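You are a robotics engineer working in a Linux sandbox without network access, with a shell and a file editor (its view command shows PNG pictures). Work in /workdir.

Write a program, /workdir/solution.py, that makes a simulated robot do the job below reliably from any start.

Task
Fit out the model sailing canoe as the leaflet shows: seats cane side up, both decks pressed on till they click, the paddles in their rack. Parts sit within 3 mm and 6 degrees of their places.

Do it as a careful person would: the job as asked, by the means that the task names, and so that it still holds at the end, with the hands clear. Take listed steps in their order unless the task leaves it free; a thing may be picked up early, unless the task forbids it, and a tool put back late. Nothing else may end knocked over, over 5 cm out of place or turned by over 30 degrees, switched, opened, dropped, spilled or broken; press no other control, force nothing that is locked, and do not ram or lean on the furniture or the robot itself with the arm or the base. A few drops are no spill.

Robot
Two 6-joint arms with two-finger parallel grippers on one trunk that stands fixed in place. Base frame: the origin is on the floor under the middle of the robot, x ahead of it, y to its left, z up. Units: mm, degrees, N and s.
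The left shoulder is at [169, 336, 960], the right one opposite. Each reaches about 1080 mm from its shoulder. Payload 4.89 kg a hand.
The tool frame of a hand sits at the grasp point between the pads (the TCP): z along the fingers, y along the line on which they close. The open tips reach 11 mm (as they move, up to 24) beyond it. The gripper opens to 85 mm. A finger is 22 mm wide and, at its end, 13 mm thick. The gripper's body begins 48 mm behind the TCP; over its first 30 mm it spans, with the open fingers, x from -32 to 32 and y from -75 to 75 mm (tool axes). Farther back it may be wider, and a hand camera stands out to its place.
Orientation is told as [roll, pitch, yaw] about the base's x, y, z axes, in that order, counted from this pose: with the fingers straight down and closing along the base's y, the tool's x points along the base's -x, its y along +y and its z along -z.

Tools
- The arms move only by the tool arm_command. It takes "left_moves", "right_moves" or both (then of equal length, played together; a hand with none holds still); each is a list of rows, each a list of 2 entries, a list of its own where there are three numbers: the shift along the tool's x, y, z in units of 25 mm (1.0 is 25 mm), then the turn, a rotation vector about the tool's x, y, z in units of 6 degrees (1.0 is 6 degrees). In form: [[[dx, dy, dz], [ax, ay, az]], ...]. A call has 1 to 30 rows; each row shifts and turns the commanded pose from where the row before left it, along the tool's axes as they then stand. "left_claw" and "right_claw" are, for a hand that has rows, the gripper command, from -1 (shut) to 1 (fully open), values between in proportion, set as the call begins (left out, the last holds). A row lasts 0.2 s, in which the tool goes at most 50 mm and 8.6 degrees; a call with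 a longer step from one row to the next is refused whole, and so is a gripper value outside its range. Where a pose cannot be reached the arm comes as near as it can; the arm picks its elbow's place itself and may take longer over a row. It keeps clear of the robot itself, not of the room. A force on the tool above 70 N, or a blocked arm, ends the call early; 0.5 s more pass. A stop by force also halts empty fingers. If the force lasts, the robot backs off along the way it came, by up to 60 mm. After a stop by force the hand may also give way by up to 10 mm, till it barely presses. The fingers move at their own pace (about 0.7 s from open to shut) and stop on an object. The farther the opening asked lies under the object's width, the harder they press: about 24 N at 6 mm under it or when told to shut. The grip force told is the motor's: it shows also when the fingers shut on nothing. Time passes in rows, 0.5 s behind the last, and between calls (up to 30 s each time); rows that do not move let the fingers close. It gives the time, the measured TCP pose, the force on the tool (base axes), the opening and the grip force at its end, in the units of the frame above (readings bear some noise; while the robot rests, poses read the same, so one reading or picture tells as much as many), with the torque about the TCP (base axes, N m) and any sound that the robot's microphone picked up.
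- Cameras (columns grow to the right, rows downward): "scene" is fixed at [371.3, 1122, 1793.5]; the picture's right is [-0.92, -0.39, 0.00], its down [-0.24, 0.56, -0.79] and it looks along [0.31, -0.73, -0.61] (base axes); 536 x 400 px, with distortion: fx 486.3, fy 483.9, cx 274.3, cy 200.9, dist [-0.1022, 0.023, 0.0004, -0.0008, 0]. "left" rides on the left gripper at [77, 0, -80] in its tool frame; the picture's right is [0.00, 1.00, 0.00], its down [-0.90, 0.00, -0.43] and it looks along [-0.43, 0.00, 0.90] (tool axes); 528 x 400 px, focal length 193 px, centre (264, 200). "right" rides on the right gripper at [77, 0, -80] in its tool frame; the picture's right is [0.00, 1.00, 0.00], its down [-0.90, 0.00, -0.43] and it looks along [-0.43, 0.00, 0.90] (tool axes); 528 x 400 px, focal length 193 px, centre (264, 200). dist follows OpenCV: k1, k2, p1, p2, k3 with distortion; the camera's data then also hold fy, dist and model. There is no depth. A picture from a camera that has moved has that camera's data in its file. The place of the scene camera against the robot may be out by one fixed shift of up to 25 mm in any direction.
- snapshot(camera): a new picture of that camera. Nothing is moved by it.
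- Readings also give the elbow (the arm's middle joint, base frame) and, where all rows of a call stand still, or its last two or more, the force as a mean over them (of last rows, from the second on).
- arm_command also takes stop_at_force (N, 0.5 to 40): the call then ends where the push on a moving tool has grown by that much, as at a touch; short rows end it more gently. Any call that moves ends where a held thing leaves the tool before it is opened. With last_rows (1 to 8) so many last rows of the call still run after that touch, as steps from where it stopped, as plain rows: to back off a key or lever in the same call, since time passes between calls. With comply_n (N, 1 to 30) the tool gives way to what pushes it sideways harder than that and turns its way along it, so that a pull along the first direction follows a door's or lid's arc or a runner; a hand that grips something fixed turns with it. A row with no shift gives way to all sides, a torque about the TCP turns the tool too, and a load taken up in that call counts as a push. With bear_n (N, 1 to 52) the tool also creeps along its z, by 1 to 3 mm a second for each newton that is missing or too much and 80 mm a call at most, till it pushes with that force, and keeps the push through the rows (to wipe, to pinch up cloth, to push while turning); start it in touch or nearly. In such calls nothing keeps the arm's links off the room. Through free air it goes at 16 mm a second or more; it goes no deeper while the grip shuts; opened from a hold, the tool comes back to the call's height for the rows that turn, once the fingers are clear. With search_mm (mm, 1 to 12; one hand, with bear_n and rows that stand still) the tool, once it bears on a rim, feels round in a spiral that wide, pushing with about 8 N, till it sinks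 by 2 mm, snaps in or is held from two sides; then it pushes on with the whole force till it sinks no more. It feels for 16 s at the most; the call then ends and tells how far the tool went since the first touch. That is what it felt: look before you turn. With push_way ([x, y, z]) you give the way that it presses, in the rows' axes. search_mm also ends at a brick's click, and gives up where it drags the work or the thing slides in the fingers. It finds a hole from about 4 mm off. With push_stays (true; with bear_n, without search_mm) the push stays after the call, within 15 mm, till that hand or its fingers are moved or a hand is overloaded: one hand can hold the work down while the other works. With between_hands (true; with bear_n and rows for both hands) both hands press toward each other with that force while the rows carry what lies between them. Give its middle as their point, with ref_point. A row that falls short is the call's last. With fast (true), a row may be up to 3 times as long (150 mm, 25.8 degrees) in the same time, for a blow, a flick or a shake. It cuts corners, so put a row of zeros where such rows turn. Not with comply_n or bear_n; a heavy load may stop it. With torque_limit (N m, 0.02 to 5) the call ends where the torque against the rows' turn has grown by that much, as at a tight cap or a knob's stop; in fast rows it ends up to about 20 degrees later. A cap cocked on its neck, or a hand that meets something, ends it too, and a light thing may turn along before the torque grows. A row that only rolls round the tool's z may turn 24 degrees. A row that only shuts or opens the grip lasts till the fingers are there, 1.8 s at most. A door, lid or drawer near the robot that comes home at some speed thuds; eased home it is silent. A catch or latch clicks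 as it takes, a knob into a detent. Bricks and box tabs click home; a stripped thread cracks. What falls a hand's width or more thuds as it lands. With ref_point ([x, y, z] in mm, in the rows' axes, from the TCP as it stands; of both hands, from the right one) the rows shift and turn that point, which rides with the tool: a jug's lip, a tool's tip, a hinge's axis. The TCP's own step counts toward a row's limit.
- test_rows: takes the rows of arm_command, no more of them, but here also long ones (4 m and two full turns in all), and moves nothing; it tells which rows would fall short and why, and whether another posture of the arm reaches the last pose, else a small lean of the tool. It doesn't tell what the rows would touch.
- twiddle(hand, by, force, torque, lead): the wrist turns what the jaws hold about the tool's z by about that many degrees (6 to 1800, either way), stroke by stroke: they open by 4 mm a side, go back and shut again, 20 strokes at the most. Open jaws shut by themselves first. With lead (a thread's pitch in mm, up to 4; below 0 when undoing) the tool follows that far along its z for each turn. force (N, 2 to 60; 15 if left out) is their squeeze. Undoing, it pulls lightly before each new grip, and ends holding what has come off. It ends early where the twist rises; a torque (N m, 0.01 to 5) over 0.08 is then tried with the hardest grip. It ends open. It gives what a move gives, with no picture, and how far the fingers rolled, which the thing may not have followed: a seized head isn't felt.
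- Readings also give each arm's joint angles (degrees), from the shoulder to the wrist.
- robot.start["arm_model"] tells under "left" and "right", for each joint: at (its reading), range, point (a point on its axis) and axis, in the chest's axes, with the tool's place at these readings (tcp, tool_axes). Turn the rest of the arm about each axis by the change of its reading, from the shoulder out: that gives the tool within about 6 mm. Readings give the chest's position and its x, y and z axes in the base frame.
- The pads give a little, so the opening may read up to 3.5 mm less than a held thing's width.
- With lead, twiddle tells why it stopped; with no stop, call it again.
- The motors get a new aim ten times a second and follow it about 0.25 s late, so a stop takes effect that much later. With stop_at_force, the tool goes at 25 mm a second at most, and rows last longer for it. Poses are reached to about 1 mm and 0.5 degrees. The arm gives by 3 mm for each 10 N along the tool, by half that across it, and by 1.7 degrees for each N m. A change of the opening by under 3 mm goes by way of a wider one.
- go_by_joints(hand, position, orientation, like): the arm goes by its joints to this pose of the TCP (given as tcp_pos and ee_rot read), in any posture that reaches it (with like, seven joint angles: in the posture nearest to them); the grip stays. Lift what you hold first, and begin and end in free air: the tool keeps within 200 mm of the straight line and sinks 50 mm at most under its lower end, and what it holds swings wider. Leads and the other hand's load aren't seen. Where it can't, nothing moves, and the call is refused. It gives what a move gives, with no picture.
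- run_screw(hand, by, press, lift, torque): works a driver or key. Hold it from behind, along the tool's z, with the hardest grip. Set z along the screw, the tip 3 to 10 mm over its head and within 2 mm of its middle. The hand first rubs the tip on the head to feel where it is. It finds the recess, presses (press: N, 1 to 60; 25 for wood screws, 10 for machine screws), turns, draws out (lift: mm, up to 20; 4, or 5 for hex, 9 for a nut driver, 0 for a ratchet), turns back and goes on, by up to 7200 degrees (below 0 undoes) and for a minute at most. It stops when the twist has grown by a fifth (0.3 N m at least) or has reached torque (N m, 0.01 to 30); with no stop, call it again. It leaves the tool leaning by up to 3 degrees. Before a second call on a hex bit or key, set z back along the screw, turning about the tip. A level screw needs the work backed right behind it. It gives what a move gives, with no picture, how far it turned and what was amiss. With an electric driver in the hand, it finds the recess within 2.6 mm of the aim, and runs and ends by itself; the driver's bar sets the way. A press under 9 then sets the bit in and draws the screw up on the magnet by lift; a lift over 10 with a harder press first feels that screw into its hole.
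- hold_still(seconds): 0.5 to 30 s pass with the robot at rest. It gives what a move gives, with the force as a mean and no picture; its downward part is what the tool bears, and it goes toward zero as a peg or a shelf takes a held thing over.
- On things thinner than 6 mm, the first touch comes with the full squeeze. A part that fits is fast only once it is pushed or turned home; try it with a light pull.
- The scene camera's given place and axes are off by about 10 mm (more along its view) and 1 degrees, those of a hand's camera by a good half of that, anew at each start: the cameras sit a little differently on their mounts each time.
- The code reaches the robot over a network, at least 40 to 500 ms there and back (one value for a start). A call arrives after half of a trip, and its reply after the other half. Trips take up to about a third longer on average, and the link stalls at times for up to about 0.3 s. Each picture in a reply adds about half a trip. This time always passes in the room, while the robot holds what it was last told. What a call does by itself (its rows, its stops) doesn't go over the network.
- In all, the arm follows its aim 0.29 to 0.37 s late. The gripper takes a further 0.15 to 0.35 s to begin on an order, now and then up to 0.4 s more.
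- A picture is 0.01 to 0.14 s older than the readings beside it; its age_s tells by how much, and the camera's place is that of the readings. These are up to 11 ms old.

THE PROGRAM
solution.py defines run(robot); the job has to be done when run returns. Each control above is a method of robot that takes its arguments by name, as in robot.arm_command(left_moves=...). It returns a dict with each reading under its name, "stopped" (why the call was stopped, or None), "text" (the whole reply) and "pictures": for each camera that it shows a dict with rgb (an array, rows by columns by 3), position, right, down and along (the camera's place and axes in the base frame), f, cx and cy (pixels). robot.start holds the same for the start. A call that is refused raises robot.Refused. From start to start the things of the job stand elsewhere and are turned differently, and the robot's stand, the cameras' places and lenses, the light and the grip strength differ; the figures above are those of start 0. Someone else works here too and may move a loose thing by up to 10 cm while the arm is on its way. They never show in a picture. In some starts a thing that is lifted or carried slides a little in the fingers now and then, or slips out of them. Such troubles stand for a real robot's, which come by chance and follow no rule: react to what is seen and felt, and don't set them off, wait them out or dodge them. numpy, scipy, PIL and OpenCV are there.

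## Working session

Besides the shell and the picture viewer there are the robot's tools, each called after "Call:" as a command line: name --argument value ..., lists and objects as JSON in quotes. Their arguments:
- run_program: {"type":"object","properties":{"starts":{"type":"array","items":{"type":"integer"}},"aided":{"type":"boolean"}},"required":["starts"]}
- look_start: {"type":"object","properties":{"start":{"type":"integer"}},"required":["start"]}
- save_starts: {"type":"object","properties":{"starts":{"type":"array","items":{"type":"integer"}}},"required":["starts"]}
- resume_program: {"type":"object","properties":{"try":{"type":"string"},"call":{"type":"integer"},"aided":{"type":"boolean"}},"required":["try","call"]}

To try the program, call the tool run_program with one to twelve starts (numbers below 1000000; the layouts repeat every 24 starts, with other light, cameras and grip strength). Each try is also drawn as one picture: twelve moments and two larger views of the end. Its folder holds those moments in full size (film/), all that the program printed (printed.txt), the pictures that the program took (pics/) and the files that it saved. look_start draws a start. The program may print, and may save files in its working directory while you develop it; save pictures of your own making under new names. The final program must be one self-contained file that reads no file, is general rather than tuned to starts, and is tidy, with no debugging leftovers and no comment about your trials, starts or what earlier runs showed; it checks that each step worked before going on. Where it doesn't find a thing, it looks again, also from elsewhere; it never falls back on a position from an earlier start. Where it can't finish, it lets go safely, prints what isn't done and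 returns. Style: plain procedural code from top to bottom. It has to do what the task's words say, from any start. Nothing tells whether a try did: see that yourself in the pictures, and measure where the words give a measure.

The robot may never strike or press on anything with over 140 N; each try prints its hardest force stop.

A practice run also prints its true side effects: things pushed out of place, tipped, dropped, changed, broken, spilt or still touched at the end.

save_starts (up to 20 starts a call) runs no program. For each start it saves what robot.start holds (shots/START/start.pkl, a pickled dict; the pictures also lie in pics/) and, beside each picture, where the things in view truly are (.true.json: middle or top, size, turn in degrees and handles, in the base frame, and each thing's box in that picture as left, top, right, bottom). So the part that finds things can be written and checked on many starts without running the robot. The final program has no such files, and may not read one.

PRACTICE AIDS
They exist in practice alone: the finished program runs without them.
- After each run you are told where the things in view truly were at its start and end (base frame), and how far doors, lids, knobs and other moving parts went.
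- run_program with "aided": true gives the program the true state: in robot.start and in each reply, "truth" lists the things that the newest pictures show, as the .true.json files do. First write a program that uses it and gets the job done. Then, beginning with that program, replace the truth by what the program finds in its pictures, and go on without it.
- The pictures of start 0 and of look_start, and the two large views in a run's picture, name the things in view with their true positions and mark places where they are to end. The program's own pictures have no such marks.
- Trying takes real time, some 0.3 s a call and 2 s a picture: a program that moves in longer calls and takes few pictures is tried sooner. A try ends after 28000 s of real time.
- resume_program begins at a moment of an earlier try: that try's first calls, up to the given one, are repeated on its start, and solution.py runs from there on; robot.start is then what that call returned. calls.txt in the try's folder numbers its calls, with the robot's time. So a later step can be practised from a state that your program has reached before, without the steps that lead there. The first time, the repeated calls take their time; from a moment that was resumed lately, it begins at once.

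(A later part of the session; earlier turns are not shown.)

Call:
run_program --starts '[148,149,150,151,152,153,154,155,156,157,158,159]'

```text
start 148: the program ran to its end; ended at 985 s after 424 calls; force stops 0; side effects: none; picture: runs/037_start148/film.png
truly, at the start (base frame, mm): short seat middle [830.0, 384.0, 744.0], turned 102.0 degrees; carrying yoke middle [930.0, 274.0, 760.0], turned -77.0 degrees; long seat middle [942.0, 218.0, 760.0], turned -77.0 degrees; mast thwart middle [759.0, 385.0, 744.0], turned -7.0 degrees; floor board middle [911.0, 37.0, 744.0], turned -93.0 degrees; mast middle [947.0, -204.0, 838.0], turned -96.0 degrees; pennant middle [925.0, -405.0, 783.0], turned 84.0 degrees; paddle middle [936.0, -302.0, 811.0], turned -6.0 degrees; paddle middle [932.0, -343.0, 811.0], turned -6.0 degrees; bow deck middle [769.0, -314.0, 752.0], turned -176.0 degrees; stern deck middle [666.0, 313.0, 752.0], turned -119.0 degrees; canoe hull middle [722.0, 10.0, 789.0], turned -90.0 degrees; parts rest middle [920.0, 318.0, 748.0], turned -77.0 degrees
truly, at the end (base frame, mm): short seat middle [697.0, 122.0, 813.0], turned 90.0 degrees; carrying yoke middle [698.0, 10.0, 813.0], turned -90.0 degrees; long seat middle [698.0, -48.0, 813.0], turned -90.0 degrees; mast thwart middle [698.0, -107.0, 813.0], turned -90.0 degrees; floor board middle [698.0, 10.0, 784.0], turned -90.0 degrees; mast middle [698.0, -54.0, 872.0], turned -90.0 degrees; pennant middle [697.0, 204.0, 860.0], turned -89.0 degrees; paddle middle [780.0, 58.0, 826.0], turned 90.0 degrees; paddle middle [778.0, 122.0, 826.0], turned 90.0 degrees; bow deck middle [698.0, -169.0, 826.0], turned -90.0 degrees; stern deck middle [698.0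, 189.0, 826.0], turned -90.0 degrees
The canoe is fitted out.

start 149: the program ran to its end; ended at 1156 s after 439 calls; force stops 0; side effects: none; picture: runs/037_start149/film.png
truly, at the start (base frame, mm): short seat middle [963.0, 315.0, 747.0], turned 136.0 degrees; carrying yoke middle [896.0, 224.0, 760.0], turned -90.0 degrees; long seat middle [896.0, 166.0, 760.0], turned -90.0 degrees; mast thwart middle [976.0, 170.0, 744.0], turned -170.0 degrees; floor board middle [926.0, 12.0, 744.0], turned -28.0 degrees; mast middle [844.0, -159.0, 838.0], turned -89.0 degrees; pennant middle [850.0, -361.0, 783.0], turned 91.0 degrees; paddle middle [847.0, -257.0, 811.0], turned 1.0 degrees; paddle middle [848.0, -298.0, 811.0], turned 1.0 degrees; bow deck middle [720.0, -306.0, 752.0], turned -60.0 degrees; stern deck middle [797.0, 388.0, 752.0], turned -23.0 degrees; parts rest middle [895.0, 269.0, 748.0], turned -90.0 degrees; canoe hull middle [722.0, 10.0, 789.0], turned -90.0 degrees
truly, at the end (base frame, mm): short seat middle [698.0, 122.0, 813.0], turned 90.0 degrees; carrying yoke middle [698.0, 10.0, 813.0], turned -90.0 degrees; long seat middle [698.0, -48.0, 813.0], turned -90.0 degrees; mast thwart middle [698.0, -107.0, 813.0], turned -90.0 degrees; floor board middle [698.0, 9.0, 784.0], turned -90.0 degrees; mast middle [698.0, -54.0, 872.0], turned -90.0 degrees; pennant middle [698.0, 204.0, 860.0], turned -90.0 degrees; paddle middle [781.0, 58.0, 826.0], turned -90.0 degrees; paddle middle [781.0, 122.0, 826.0], turned 90.0 degrees; bow deck middle [698.0, -169.0, 826.0], turned -90.0 degrees; stern deck middle [698.0, 189.0, 826.0], turned -90.0 degrees
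The canoe is fitted out.

start 150: the program ran to its end; ended at 1200 s after 426 calls; force stops 0; side effects: none; picture: runs/037_start150/film.png
truly, at the start (base frame, mm): short seat middle [854.0, 385.0, 748.0], turned -163.0 degrees; carrying yoke middle [876.0, 196.0, 760.0], turned -100.0 degrees; long seat middle [866.0, 139.0, 760.0], turned -100.0 degrees; mast thwart middle [850.0, 26.0, 744.0], turned -101.0 degrees; floor board middle [1006.0, -345.0, 744.0], turned 56.0 degrees; mast middle [897.0, -240.0, 838.0], turned -90.0 degrees; pennant middle [899.0, -442.0, 783.0], turned 90.0 degrees; paddle middle [898.0, -338.0, 811.0], turned 0.0 degrees; paddle middle [898.0, -379.0, 811.0], turned 0.0 degrees; bow deck middle [703.0, -349.0, 752.0], turned 121.0 degrees; stern deck middle [655.0, 268.0, 752.0], turned -16.0 degrees; canoe hull middle [722.0, -40.0, 789.0], turned -90.0 degrees; parts block middle [898.0, -340.0, 751.0], turned -90.0 degrees
truly, at the end (base frame, mm): short seat middle [698.0, 72.0, 813.0], turned 89.0 degrees; carrying yoke middle [698.0, -40.0, 813.0], turned -91.0 degrees; long seat middle [698.0, -98.0, 813.0], turned -90.0 degrees; mast thwart middle [698.0, -157.0, 813.0], turned -90.0 degrees; floor board middle [698.0, -40.0, 784.0], turned -90.0 degrees; mast middle [698.0, -104.0, 872.0], turned -90.0 degrees; pennant middle [698.0, 154.0, 860.0], turned -90.0 degrees; paddle middle [782.0, 8.0, 826.0], turned -90.0 degrees; paddle middle [782.0, 72.0, 826.0], turned 90.0 degrees; bow deck middle [698.0, -219.0, 826.0], turned -90.0 degrees; stern deck middle [698.0, 139.0, 826.0], turned -90.0 degrees
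The canoe is fitted out.

start 151: the program ran to its end; ended at 1163 s after 421 calls; force stops 0; side effects: none; picture: runs/037_start151/film.png
truly, at the start (base frame, mm): short seat middle [844.0, 404.0, 744.0], turned 123.0 degrees; carrying yoke middle [885.0, 178.0, 760.0], turned -82.0 degrees; long seat middle [893.0, 120.0, 760.0], turned -82.0 degrees; mast thwart middle [818.0, 290.0, 753.0], turned -73.0 degrees; floor board middle [897.0, -60.0, 744.0], turned 59.0 degrees; mast middle [886.0, -225.0, 838.0], turned -89.0 degrees; pennant middle [891.0, -427.0, 783.0], turned 91.0 degrees; paddle middle [888.0, -323.0, 811.0], turned 1.0 degrees; paddle middle [889.0, -364.0, 811.0], turned 1.0 degrees; bow deck middle [1012.0, -441.0, 752.0], turned -120.0 degrees; stern deck middle [700.0, 294.0, 752.0], turned -109.0 degrees; canoe hull middle [722.0, -40.0, 789.0], turned -90.0 degrees
truly, at the end (base frame, mm): short seat middle [698.0, 72.0, 813.0], turned 90.0 degrees; carrying yoke middle [698.0, -40.0, 813.0], turned -90.0 degrees; long seat middle [697.0, -98.0, 813.0], turned -90.0 degrees; mast thwart middle [698.0, -158.0, 813.0], turned -90.0 degrees; floor board middle [698.0, -40.0, 784.0], turned 90.0 degrees; mast middle [698.0, -104.0, 872.0], turned -90.0 degrees; pennant middle [698.0, 154.0, 860.0], turned -91.0 degrees; paddle middle [781.0, 8.0, 826.0], turned -90.0 degrees; paddle middle [780.0, 72.0, 826.0], turned 90.0 degrees; bow deck middle [698.0, -219.0, 826.0], turned -91.0 degrees; stern deck middle [698.0, 139.0, 826.0], turned -90.0 degrees
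The canoe is fitted out.

start 152: the program ran to its end; ended at 1468 s after 518 calls; force stops 0; side effects: none; picture: runs/037_start152/film.png
truly, at the start (base frame, mm): short seat middle [846.0, 274.0, 748.0], turned -101.0 degrees; carrying yoke middle [913.0, 233.0, 760.0], turned -82.0 degrees; long seat middle [921.0, 175.0, 760.0], turned -82.0 degrees; mast thwart middle [777.0, 366.0, 744.0], turned -14.0 degrees; floor board middle [906.0, 12.0, 744.0], turned -114.0 degrees; mast middle [846.0, -251.0, 838.0], turned -89.0 degrees; pennant middle [850.0, -453.0, 783.0], turned 91.0 degrees; paddle middle [848.0, -349.0, 811.0], turned 1.0 degrees; paddle middle [849.0, -390.0, 811.0], turned 1.0 degrees; bow deck middle [709.0, -345.0, 752.0], turned -99.0 degrees; stern deck middle [692.0, 331.0, 752.0], turned -141.0 degrees; canoe hull middle [722.0, -40.0, 789.0], turned -90.0 degrees; parts rest middle [907.0, 278.0, 748.0], turned -82.0 degrees
truly, at the end (base frame, mm): short seat middle [697.0, 72.0, 813.0], turned -89.0 degrees; carrying yoke middle [698.0, -40.0, 813.0], turned -90.0 degrees; long seat middle [698.0, -98.0, 813.0], turned -90.0 degrees; mast thwart middle [698.0, -157.0, 813.0], turned -90.0 degrees; floor board middle [698.0, -39.0, 784.0], turned -90.0 degrees; mast middle [698.0, -104.0, 872.0], turned -90.0 degrees; pennant middle [697.0, 154.0, 860.0], turned -89.0 degrees; paddle middle [778.0, 8.0, 826.0], turned 90.0 degrees; paddle middle [780.0, 72.0, 826.0], turned 90.0 degrees; bow deck middle [698.0, -219.0, 826.0], turned -90.0 degrees; stern deck middle [698.0, 139.0, 826.0], turned -90.0 degrees
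The canoe is fitted out.

start 153: the program ran to its end; ended at 1149 s after 447 calls; force stops 0; side effects: none; picture: runs/037_start153/film.png
truly, at the start (base frame, mm): short seat middle [832.0, 386.0, 757.0], turned 88.0 degrees; carrying yoke middle [882.0, 295.0, 760.0], turned -81.0 degrees; long seat middle [891.0, 238.0, 760.0], turned -81.0 degrees; mast thwart middle [718.0, 353.0, 744.0], turned -163.0 degrees; floor board middle [892.0, 113.0, 744.0], turned 50.0 degrees; mast middle [859.0, -84.0, 838.0], turned -84.0 degrees; pennant middle [880.0, -285.0, 783.0], turned 96.0 degrees; paddle middle [869.0, -181.0, 811.0], turned 6.0 degrees; paddle middle [873.0, -222.0, 811.0], turned 6.0 degrees; bow deck middle [757.0, -274.0, 752.0], turned -25.0 degrees; stern deck middle [740.0, 467.0, 752.0], turned 165.0 degrees; parts rest middle [875.0, 340.0, 748.0], turned -81.0 degrees; canoe hull middle [722.0, 60.0, 789.0], turned -90.0 degrees
truly, at the end (base frame, mm): short seat middle [697.0, 172.0, 813.0], turned 90.0 degrees; carrying yoke middle [698.0, 60.0, 813.0], turned -90.0 degrees; long seat middle [698.0, 2.0, 813.0], turned -90.0 degrees; mast thwart middle [698.0, -57.0, 813.0], turned 90.0 degrees; floor board middle [698.0, 60.0, 784.0], turned -90.0 degrees; mast middle [698.0, -4.0, 872.0], turned -90.0 degrees; pennant middle [698.0, 254.0, 860.0], turned -90.0 degrees; paddle middle [780.0, 108.0, 826.0], turned -90.0 degrees; paddle middle [778.0, 172.0, 826.0], turned 90.0 degrees; bow deck middle [698.0, -119.0, 826.0], turned -88.0 degrees; stern deck middle [698.0, 239.0, 826.0], turned -90.0 degrees
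The canoe is fitted out.

start 154: the program ran to its end; ended at 1336 s after 489 calls; force stops 0; side effects: none; picture: runs/037_start154/film.png
truly, at the start (base frame, mm): short seat middle [682.0, 375.0, 744.0], turned -160.0 degrees; carrying yoke middle [910.0, 309.0, 760.0], turned -81.0 degrees; long seat middle [920.0, 252.0, 760.0], turned -81.0 degrees; mast thwart middle [985.0, 208.0, 744.0], turned -65.0 degrees; floor board middle [896.0, 21.0, 744.0], turned 38.0 degrees; mast middle [897.0, -150.0, 838.0], turned -96.0 degrees; pennant middle [876.0, -351.0, 783.0], turned 84.0 degrees; paddle middle [887.0, -248.0, 811.0], turned -6.0 degrees; paddle middle [882.0, -289.0, 811.0], turned -6.0 degrees; bow deck middle [995.0, -98.0, 752.0], turned -157.0 degrees; stern deck middle [884.0, 149.0, 752.0], turned -110.0 degrees; canoe hull middle [722.0, 60.0, 789.0], turned -90.0 degrees; parts rest middle [903.0, 354.0, 748.0], turned -81.0 degrees; parts block middle [887.0, -250.0, 751.0], turned -96.0 degrees; wooden triangle middle [804.0, -475.0, 748.0], turned -42.0 degrees
truly, at the end (base frame, mm): short seat middle [698.0, 172.0, 813.0], turned -90.0 degrees; carrying yoke middle [698.0, 60.0, 813.0], turned -90.0 degrees; long seat middle [698.0, 2.0, 813.0], turned -90.0 degrees; mast thwart middle [698.0, -57.0, 813.0], turned -90.0 degrees; floor board middle [698.0, 60.0, 784.0], turned 90.0 degrees; mast middle [698.0, -4.0, 872.0], turned -90.0 degrees; pennant middle [697.0, 254.0, 860.0], turned -89.0 degrees; paddle middle [781.0, 108.0, 826.0], turned -90.0 degrees; paddle middle [782.0, 172.0, 826.0], turned 90.0 degrees; bow deck middle [698.0, -119.0, 826.0], turned -90.0 degrees; stern deck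 middle [698.0, 239.0, 826.0], turned -90.0 degrees
The canoe is fitted out.

start 155: the program ran to its end; ended at 1152 s after 458 calls; force stops 0; side effects: none; picture: runs/037_start155/film.png
truly, at the start (base frame, mm): short seat middle [824.0, 422.0, 755.0], turned 133.0 degrees; carrying yoke middle [882.0, 274.0, 760.0], turned -83.0 degrees; long seat middle [889.0, 217.0, 760.0], turned -83.0 degrees; mast thwart middle [980.0, 395.0, 744.0], turned 39.0 degrees; floor board middle [891.0, 32.0, 744.0], turned -91.0 degrees; mast middle [901.0, -193.0, 838.0], turned -93.0 degrees; pennant middle [891.0, -394.0, 783.0], turned 87.0 degrees; paddle middle [896.0, -290.0, 811.0], turned -3.0 degrees; paddle middle [894.0, -331.0, 811.0], turned -3.0 degrees; bow deck middle [850.0, -133.0, 752.0], turned 179.0 degrees; stern deck middle [712.0, 300.0, 752.0], turned 11.0 degrees; parts rest middle [876.0, 319.0, 748.0], turned -83.0 degrees; canoe hull middle [722.0, 10.0, 789.0], turned -90.0 degrees; wooden circle middle [750.0, -640.0, 748.0], turned -90.0 degrees
truly, at the end (base frame, mm): short seat middle [698.0, 122.0, 813.0], turned 90.0 degrees; carrying yoke middle [698.0, 10.0, 813.0], turned -90.0 degrees; long seat middle [698.0, -48.0, 813.0], turned -90.0 degrees; mast thwart middle [698.0, -108.0, 813.0], turned 90.0 degrees; floor board middle [698.0, 10.0, 784.0], turned -90.0 degrees; mast middle [698.0, -54.0, 872.0], turned -90.0 degrees; pennant middle [698.0, 204.0, 860.0], turned -91.0 degrees; paddle middle [781.0, 58.0, 826.0], turned -89.0 degrees; paddle middle [781.0, 122.0, 826.0], turned 90.0 degrees; bow deck middle [698.0, -169.0, 826.0], turned -90.0 degrees; stern deck middle [698.0, 189.0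, 826.0], turned -90.0 degrees
The canoe is fitted out.

start 156: the program ran to its end; ended at 1025 s after 410 calls; force stops 0; side effects: none; picture: runs/037_start156/film.png
truly, at the start (base frame, mm): short seat middle [920.0, 241.0, 760.0], turned -108.0 degrees; carrying yoke middle [959.0, 134.0, 760.0], turned -75.0 degrees; long seat middle [975.0, 78.0, 760.0], turned -75.0 degrees; mast thwart middle [941.0, 332.0, 744.0], turned 100.0 degrees; floor board middle [918.0, -179.0, 744.0], turned -34.0 degrees; mast middle [887.0, -320.0, 838.0], turned -75.0 degrees; pennant middle [940.0, -515.0, 783.0], turned 105.0 degrees; paddle middle [912.0, -415.0, 811.0], turned 15.0 degrees; paddle middle [923.0, -454.0, 811.0], turned 15.0 degrees; bow deck middle [684.0, -393.0, 752.0], turned -70.0 degrees; stern deck middle [714.0, 253.0, 752.0], turned -53.0 degrees; canoe hull middle [722.0, -90.0, 789.0], turned -90.0 degrees; wooden triangle middle [804.0, -625.0, 748.0], turned -42.0 degrees; parts block middle [913.0, -417.0, 751.0], turned -75.0 degrees
truly, at the end (base frame, mm): short seat middle [698.0, 22.0, 813.0], turned -90.0 degrees; carrying yoke middle [698.0, -90.0, 813.0], turned -90.0 degrees; long seat middle [698.0, -148.0, 813.0], turned -90.0 degrees; mast thwart middle [698.0, -207.0, 813.0], turned 90.0 degrees; floor board middle [698.0, -91.0, 784.0], turned 90.0 degrees; mast middle [697.0, -154.0, 872.0], turned -90.0 degrees; pennant middle [698.0, 103.0, 860.0], turned -91.0 degrees; paddle middle [781.0, -42.0, 826.0], turned 90.0 degrees; paddle middle [780.0, 22.0, 826.0], turned 90.0 degrees; bow deck middle [698.0, -269.0, 826.0], turned -90.0 degrees; stern deck middle [698.0, 89.0, 826.0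], turned -90.0 degrees
The canoe is fitted out.

start 157: the program ran to its end; ended at 1631 s after 589 calls; force stops 0; side effects: none; picture: runs/037_start157/film.png
truly, at the start (base frame, mm): short seat middle [881.0, 439.0, 747.0], turned -33.0 degrees; carrying yoke middle [922.0, 231.0, 760.0], turned -89.0 degrees; long seat middle [923.0, 173.0, 760.0], turned -89.0 degrees; mast thwart middle [782.0, 430.0, 744.0], turned -132.0 degrees; floor board middle [898.0, 0.0, 744.0], turned 127.0 degrees; mast middle [894.0, -254.0, 838.0], turned -104.0 degrees; pennant middle [844.0, -450.0, 783.0], turned 75.0 degrees; paddle middle [870.0, -349.0, 811.0], turned -15.0 degrees; paddle middle [860.0, -389.0, 811.0], turned -15.0 degrees; bow deck middle [725.0, -375.0, 752.0], turned 157.0 degrees; stern deck middle [742.0, 328.0, 752.0], turned 85.0 degrees; canoe hull middle [722.0, 10.0, 789.0], turned -90.0 degrees; wooden circle middle [750.0, -640.0, 748.0], turned -90.0 degrees; parts rest middle [922.0, 276.0, 748.0], turned -89.0 degrees
truly, at the end (base frame, mm): short seat middle [698.0, 122.0, 813.0], turned -90.0 degrees; carrying yoke middle [698.0, 10.0, 813.0], turned -90.0 degrees; long seat middle [698.0, -48.0, 813.0], turned -90.0 degrees; mast thwart middle [698.0, -107.0, 813.0], turned -90.0 degrees; floor board middle [698.0, 11.0, 784.0], turned 90.0 degrees; mast middle [698.0, -54.0, 872.0], turned -90.0 degrees; pennant middle [698.0, 204.0, 860.0], turned -90.0 degrees; paddle middle [778.0, 58.0, 826.0], turned -90.0 degrees; paddle middle [780.0, 122.0, 826.0], turned 90.0 degrees; bow deck middle [698.0, -169.0, 826.0], turned -90.0 degrees; stern deck middle [698.0, 189.0, 826.0], turned -90.0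 degrees
The canoe is fitted out.

start 158: the program ran to its end; ended at 1125 s after 482 calls; force stops 0; side effects: none; picture: runs/037_start158/film.png
truly, at the start (base frame, mm): short seat middle [969.0, 397.0, 744.0], turned -6.0 degrees; carrying yoke middle [913.0, 192.0, 760.0], turned -90.0 degrees; long seat middle [913.0, 134.0, 760.0], turned -90.0 degrees; mast thwart middle [899.0, 329.0, 755.0], turned 0.0 degrees; floor board middle [831.0, 107.0, 744.0], turned 96.0 degrees; mast middle [858.0, -153.0, 838.0], turned -79.0 degrees; pennant middle [897.0, -351.0, 783.0], turned 101.0 degrees; paddle middle [877.0, -249.0, 811.0], turned 11.0 degrees; paddle middle [885.0, -289.0, 811.0], turned 11.0 degrees; bow deck middle [699.0, -379.0, 752.0], turned 48.0 degrees; stern deck middle [689.0, 291.0, 752.0], turned -13.0 degrees; canoe hull middle [722.0, -40.0, 789.0], turned -90.0 degrees; parts rest middle [913.0, 237.0, 748.0], turned -90.0 degrees; parts block middle [878.0, -251.0, 751.0], turned -79.0 degrees
truly, at the end (base frame, mm): short seat middle [698.0, 72.0, 813.0], turned 90.0 degrees; carrying yoke middle [698.0, -40.0, 813.0], turned -90.0 degrees; long seat middle [698.0, -98.0, 813.0], turned -90.0 degrees; mast thwart middle [698.0, -157.0, 813.0], turned -90.0 degrees; floor board middle [698.0, -40.0, 784.0], turned 90.0 degrees; mast middle [698.0, -104.0, 872.0], turned -90.0 degrees; pennant middle [698.0, 153.0, 860.0], turned -91.0 degrees; paddle middle [780.0, 8.0, 826.0], turned -90.0 degrees; paddle middle [782.0, 72.0, 826.0], turned 90.0 degrees; bow deck middle [698.0, -219.0, 826.0], turned -90.0 degrees; stern deck middle [698.0, 139.0, 826.0], turned -90.0 degrees
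The canoe is fitted out.

start 159: the program ran to its end; ended at 1478 s after 537 calls; force stops 0; side effects: none; picture: runs/037_start159/film.png
truly, at the start (base frame, mm): short seat middle [891.0, 209.0, 758.0], turned -46.0 degrees; carrying yoke middle [905.0, 135.0, 760.0], turned -90.0 degrees; long seat middle [905.0, 77.0, 760.0], turned -90.0 degrees; mast thwart middle [823.0, 87.0, 744.0], turned 11.0 degrees; floor board middle [905.0, -101.0, 744.0], turned 56.0 degrees; mast middle [862.0, -344.0, 838.0], turned -83.0 degrees; pennant middle [886.0, -544.0, 783.0], turned 97.0 degrees; paddle middle [874.0, -441.0, 811.0], turned 7.0 degrees; paddle middle [879.0, -482.0, 811.0], turned 7.0 degrees; bow deck middle [1047.0, -344.0, 752.0], turned 43.0 degrees; stern deck middle [1048.0, 242.0, 752.0], turned -180.0 degrees; canoe hull middle [722.0, -90.0, 789.0], turned -90.0 degrees; parts block middle [874.0, -443.0, 751.0], turned -83.0 degrees; wooden triangle middle [804.0, -625.0, 748.0], turned -42.0 degrees; parts rest middle [905.0, 180.0, 748.0], turned -90.0 degrees
truly, at the end (base frame, mm): short seat middle [698.0, 22.0, 813.0], turned -90.0 degrees; carrying yoke middle [698.0, -90.0, 813.0], turned -90.0 degrees; long seat middle [698.0, -148.0, 813.0], turned -90.0 degrees; mast thwart middle [698.0, -207.0, 813.0], turned 90.0 degrees; floor board middle [699.0, -90.0, 784.0], turned 90.0 degrees; mast middle [698.0, -154.0, 872.0], turned -90.0 degrees; pennant middle [697.0, 104.0, 860.0], turned -89.0 degrees; paddle middle [781.0, -42.0, 826.0], turned -90.0 degrees; paddle middle [782.0, 22.0, 826.0], turned 90.0 degrees; bow deck middle [698.0, -269.0, 826.0], turned -91.0 degrees; stern deck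 middle [698.0, 89.0, 826.0], turned -90.0 degrees
The canoe is fitted out.
```

```bash
cd /workdir && cmp solution.py old/solution_037.py && echo same && cat dev/trace.py dev/tilepics.py; ls runs/037_start152; head -5 runs/037_start152/calls.txt; ls runs/037_start152/pics | tail -6; cat runs/037_start152/printed.txt
```

```text
same
# trace.py RUN START : where the tool was at each picture
import glob,json,numpy as np,sys
d='/workdir/runs/%03d_start%s'%(int(sys.argv[1]),sys.argv[2])
calls=[l.split() for l in open(d+'/calls.txt')]
snaps=[(int(c[0]),float(c[1])) for c in calls if c[3]=='snapshot']
fs=[f for f in sorted(glob.glob(d+'/pics/*.json')) if '/000_' not in f]
t0,t1=map(float,sys.argv[3:5]) if len(sys.argv)>3 else (0,1e9)
out=[]
for (n,t),f in zip(snaps,fs):
    j=json.load(open(f));R=np.c_[j['right'],j['down'],j['along']]
    c,s=np.cos(np.radians(25.5)),np.sin(np.radians(25.5))
    z=c*R[:,2]-s*R[:,1];x=-s*R[:,2]-c*R[:,1]
    p=np.array(j['position'])-77*x+80*z
    if t0<t<t1: out.append('%4d %s %s'%(t,f.split('/')[-1][:5],'%.0f,%.0f,%.0f'%tuple(p)))
print(' | '.join(out))
# tilepics.py RUN START ids... : tiles the program's own pictures
import sys,glob,cv2,numpy as np,os
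d='/workdir/runs/%03d_start%s/pics/'%(int(sys.argv[1]),sys.argv[2])
N=int(os.environ.get('N',3));S=float(os.environ.get('S',1))
ims=[]
for k in sys.argv[3:]:
    f=glob.glob(d+'%03d_*.png'%int(k))[0];im=cv2.imread(f)
    if 'C' in os.environ:
        x0,y0,x1,y1=map(int,os.environ['C'].split(','));im=im[y0:y1,x0:x1]
    im=cv2.resize(im,None,fx=S,fy=S,interpolation=cv2.INTER_CUBIC)
    cv2.putText(im,os.path.basename(f)[:-4],(4,16),0,0.55,(0,255,255),1);ims.append(im)
while len(ims)%N: ims.append(ims[0]*0)
cv2.imwrite('/tmp/a.png',np.vstack([np.hstack(ims[i:i+N]) for i in range(0,len(ims),N)]))
calls.txt
film
film.png
pics
printed.txt
solution.py
1 5.0 s arm_command
2 8.0 s arm_command
3 8.6 s snapshot
4 11.8 s arm_command
5 12.3 s snapshot
567_left.json
567_left.png
569_left.json
569_left.png
572_left.json
572_left.png
The canoe is fitted out.
```

```bash
cd /workdir; ls; cmp solution.py old/solution_037.py && echo same; ls runs | tail -15; cat dev/tilepics.py; cat dev/trace.py
```

```text
__pycache__
build.sh
dev
old
pics
runs
shots
show_truth.py
solution.py
src
start0
tab.py
same
036_start117
036_start118
036_start119
037_start148
037_start149
037_start150
037_start151
037_start152
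037_start153
037_start154
037_start155
037_start156
037_start157
037_start158
037_start159
# tilepics.py RUN START ids... : tiles the program's own pictures
import sys,glob,cv2,numpy as np,os
d='/workdir/runs/%03d_start%s/pics/'%(int(sys.argv[1]),sys.argv[2])
N=int(os.environ.get('N',3));S=float(os.environ.get('S',1))
ims=[]
for k in sys.argv[3:]:
    f=glob.glob(d+'%03d_*.png'%int(k))[0];im=cv2.imread(f)
    if 'C' in os.environ:
        x0,y0,x1,y1=map(int,os.environ['C'].split(','));im=im[y0:y1,x0:x1]
    im=cv2.resize(im,None,fx=S,fy=S,interpolation=cv2.INTER_CUBIC)
    cv2.putText(im,os.path.basename(f)[:-4],(4,16),0,0.55,(0,255,255),1);ims.append(im)
while len(ims)%N: ims.append(ims[0]*0)
cv2.imwrite('/tmp/a.png',np.vstack([np.hstack(ims[i:i+N]) for i in range(0,len(ims),N)]))
# trace.py RUN START : where the tool was at each picture
import glob,json,numpy as np,sys
d='/workdir/runs/%03d_start%s'%(int(sys.argv[1]),sys.argv[2])
calls=[l.split() for l in open(d+'/calls.txt')]
snaps=[(int(c[0]),float(c[1])) for c in calls if c[3]=='snapshot']
fs=[f for f in sorted(glob.glob(d+'/pics/*.json')) if '/000_' not in f]
t0,t1=map(float,sys.argv[3:5]) if len(sys.argv)>3 else (0,1e9)
out=[]
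for (n,t),f in zip(snaps,fs):
    j=json.load(open(f));R=np.c_[j['right'],j['down'],j['along']]
    c,s=np.cos(np.radians(25.5)),np.sin(np.radians(25.5))
    z=c*R[:,2]-s*R[:,1];x=-s*R[:,2]-c*R[:,1]
    p=np.array(j['position'])-77*x+80*z
    if t0<t<t1: out.append('%4d %s %s'%(t,f.split('/')[-1][:5],'%.0f,%.0f,%.0f'%tuple(p)))
print(' | '.join(out))
```

```bash
cd /workdir; python3 - <<'E'
import glob,cv2,numpy as np,os
ims=[]
for s in range(148,160):
    fs=sorted(glob.glob('runs/037_start%d/pics/*.png'%s))
    print(s,len(fs),[os.path.basename(f) for f in fs[-3:]])
    for f in fs[-2:]:
        im=cv2.imread(f)
        cv2.putText(im,str(s),(4,16),0,0.6,(0,255,255),2);ims.append(im)
for k in range(2):
    sub=ims[12*k:12*k+12]
    cv2.imwrite('/tmp/e%d.png'%k,np.vstack([np.hstack(sub[i:i+4]) for i in range(0,12,4)]))
E
ls runs/037_start148 runs/037_start148/film; cat runs/037_start1*/printed.txt
```

```text
148 139 ['464_left.png', '467_left.png', '470_left.png']
149 140 ['484_left.png', '486_left.png', '489_left.png']
150 142 ['469_left.png', '471_left.png', '474_left.png']
151 138 ['465_left.png', '467_left.png', '471_left.png']
152 164 ['567_left.png', '569_left.png', '572_left.png']
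153 144 ['489_left.png', '491_left.png', '495_left.png']
154 145 ['535_left.png', '538_left.png', '541_left.png']
155 154 ['498_left.png', '500_left.png', '503_left.png']
156 136 ['450_right.png', '452_right.png', '455_right.png']
157 198 ['636_left.png', '638_left.png', '641_left.png']
158 156 ['521_left.png', '523_left.png', '526_left.png']
159 165 ['583_right.png', '585_right.png', '589_right.png']
runs/037_start148:
calls.txt
film
film.png
pics
printed.txt
solution.py

runs/037_start148/film:
00_0s.png
01_25s.png
02_78s.png
03_140s.png
04_178s.png
05_225s.png
06_315s.png
07_396s.png
08_496s.png
09_622s.png
10_865s.png
11_985s.png
The canoe is fitted out.
The canoe is fitted out.
The canoe is fitted out.
The canoe is fitted out.
The canoe is fitted out.
The canoe is fitted out.
The canoe is fitted out.
The canoe is fitted out.
The canoe is fitted out.
The canoe is fitted out.
The canoe is fitted out.
The canoe is fitted out.
```

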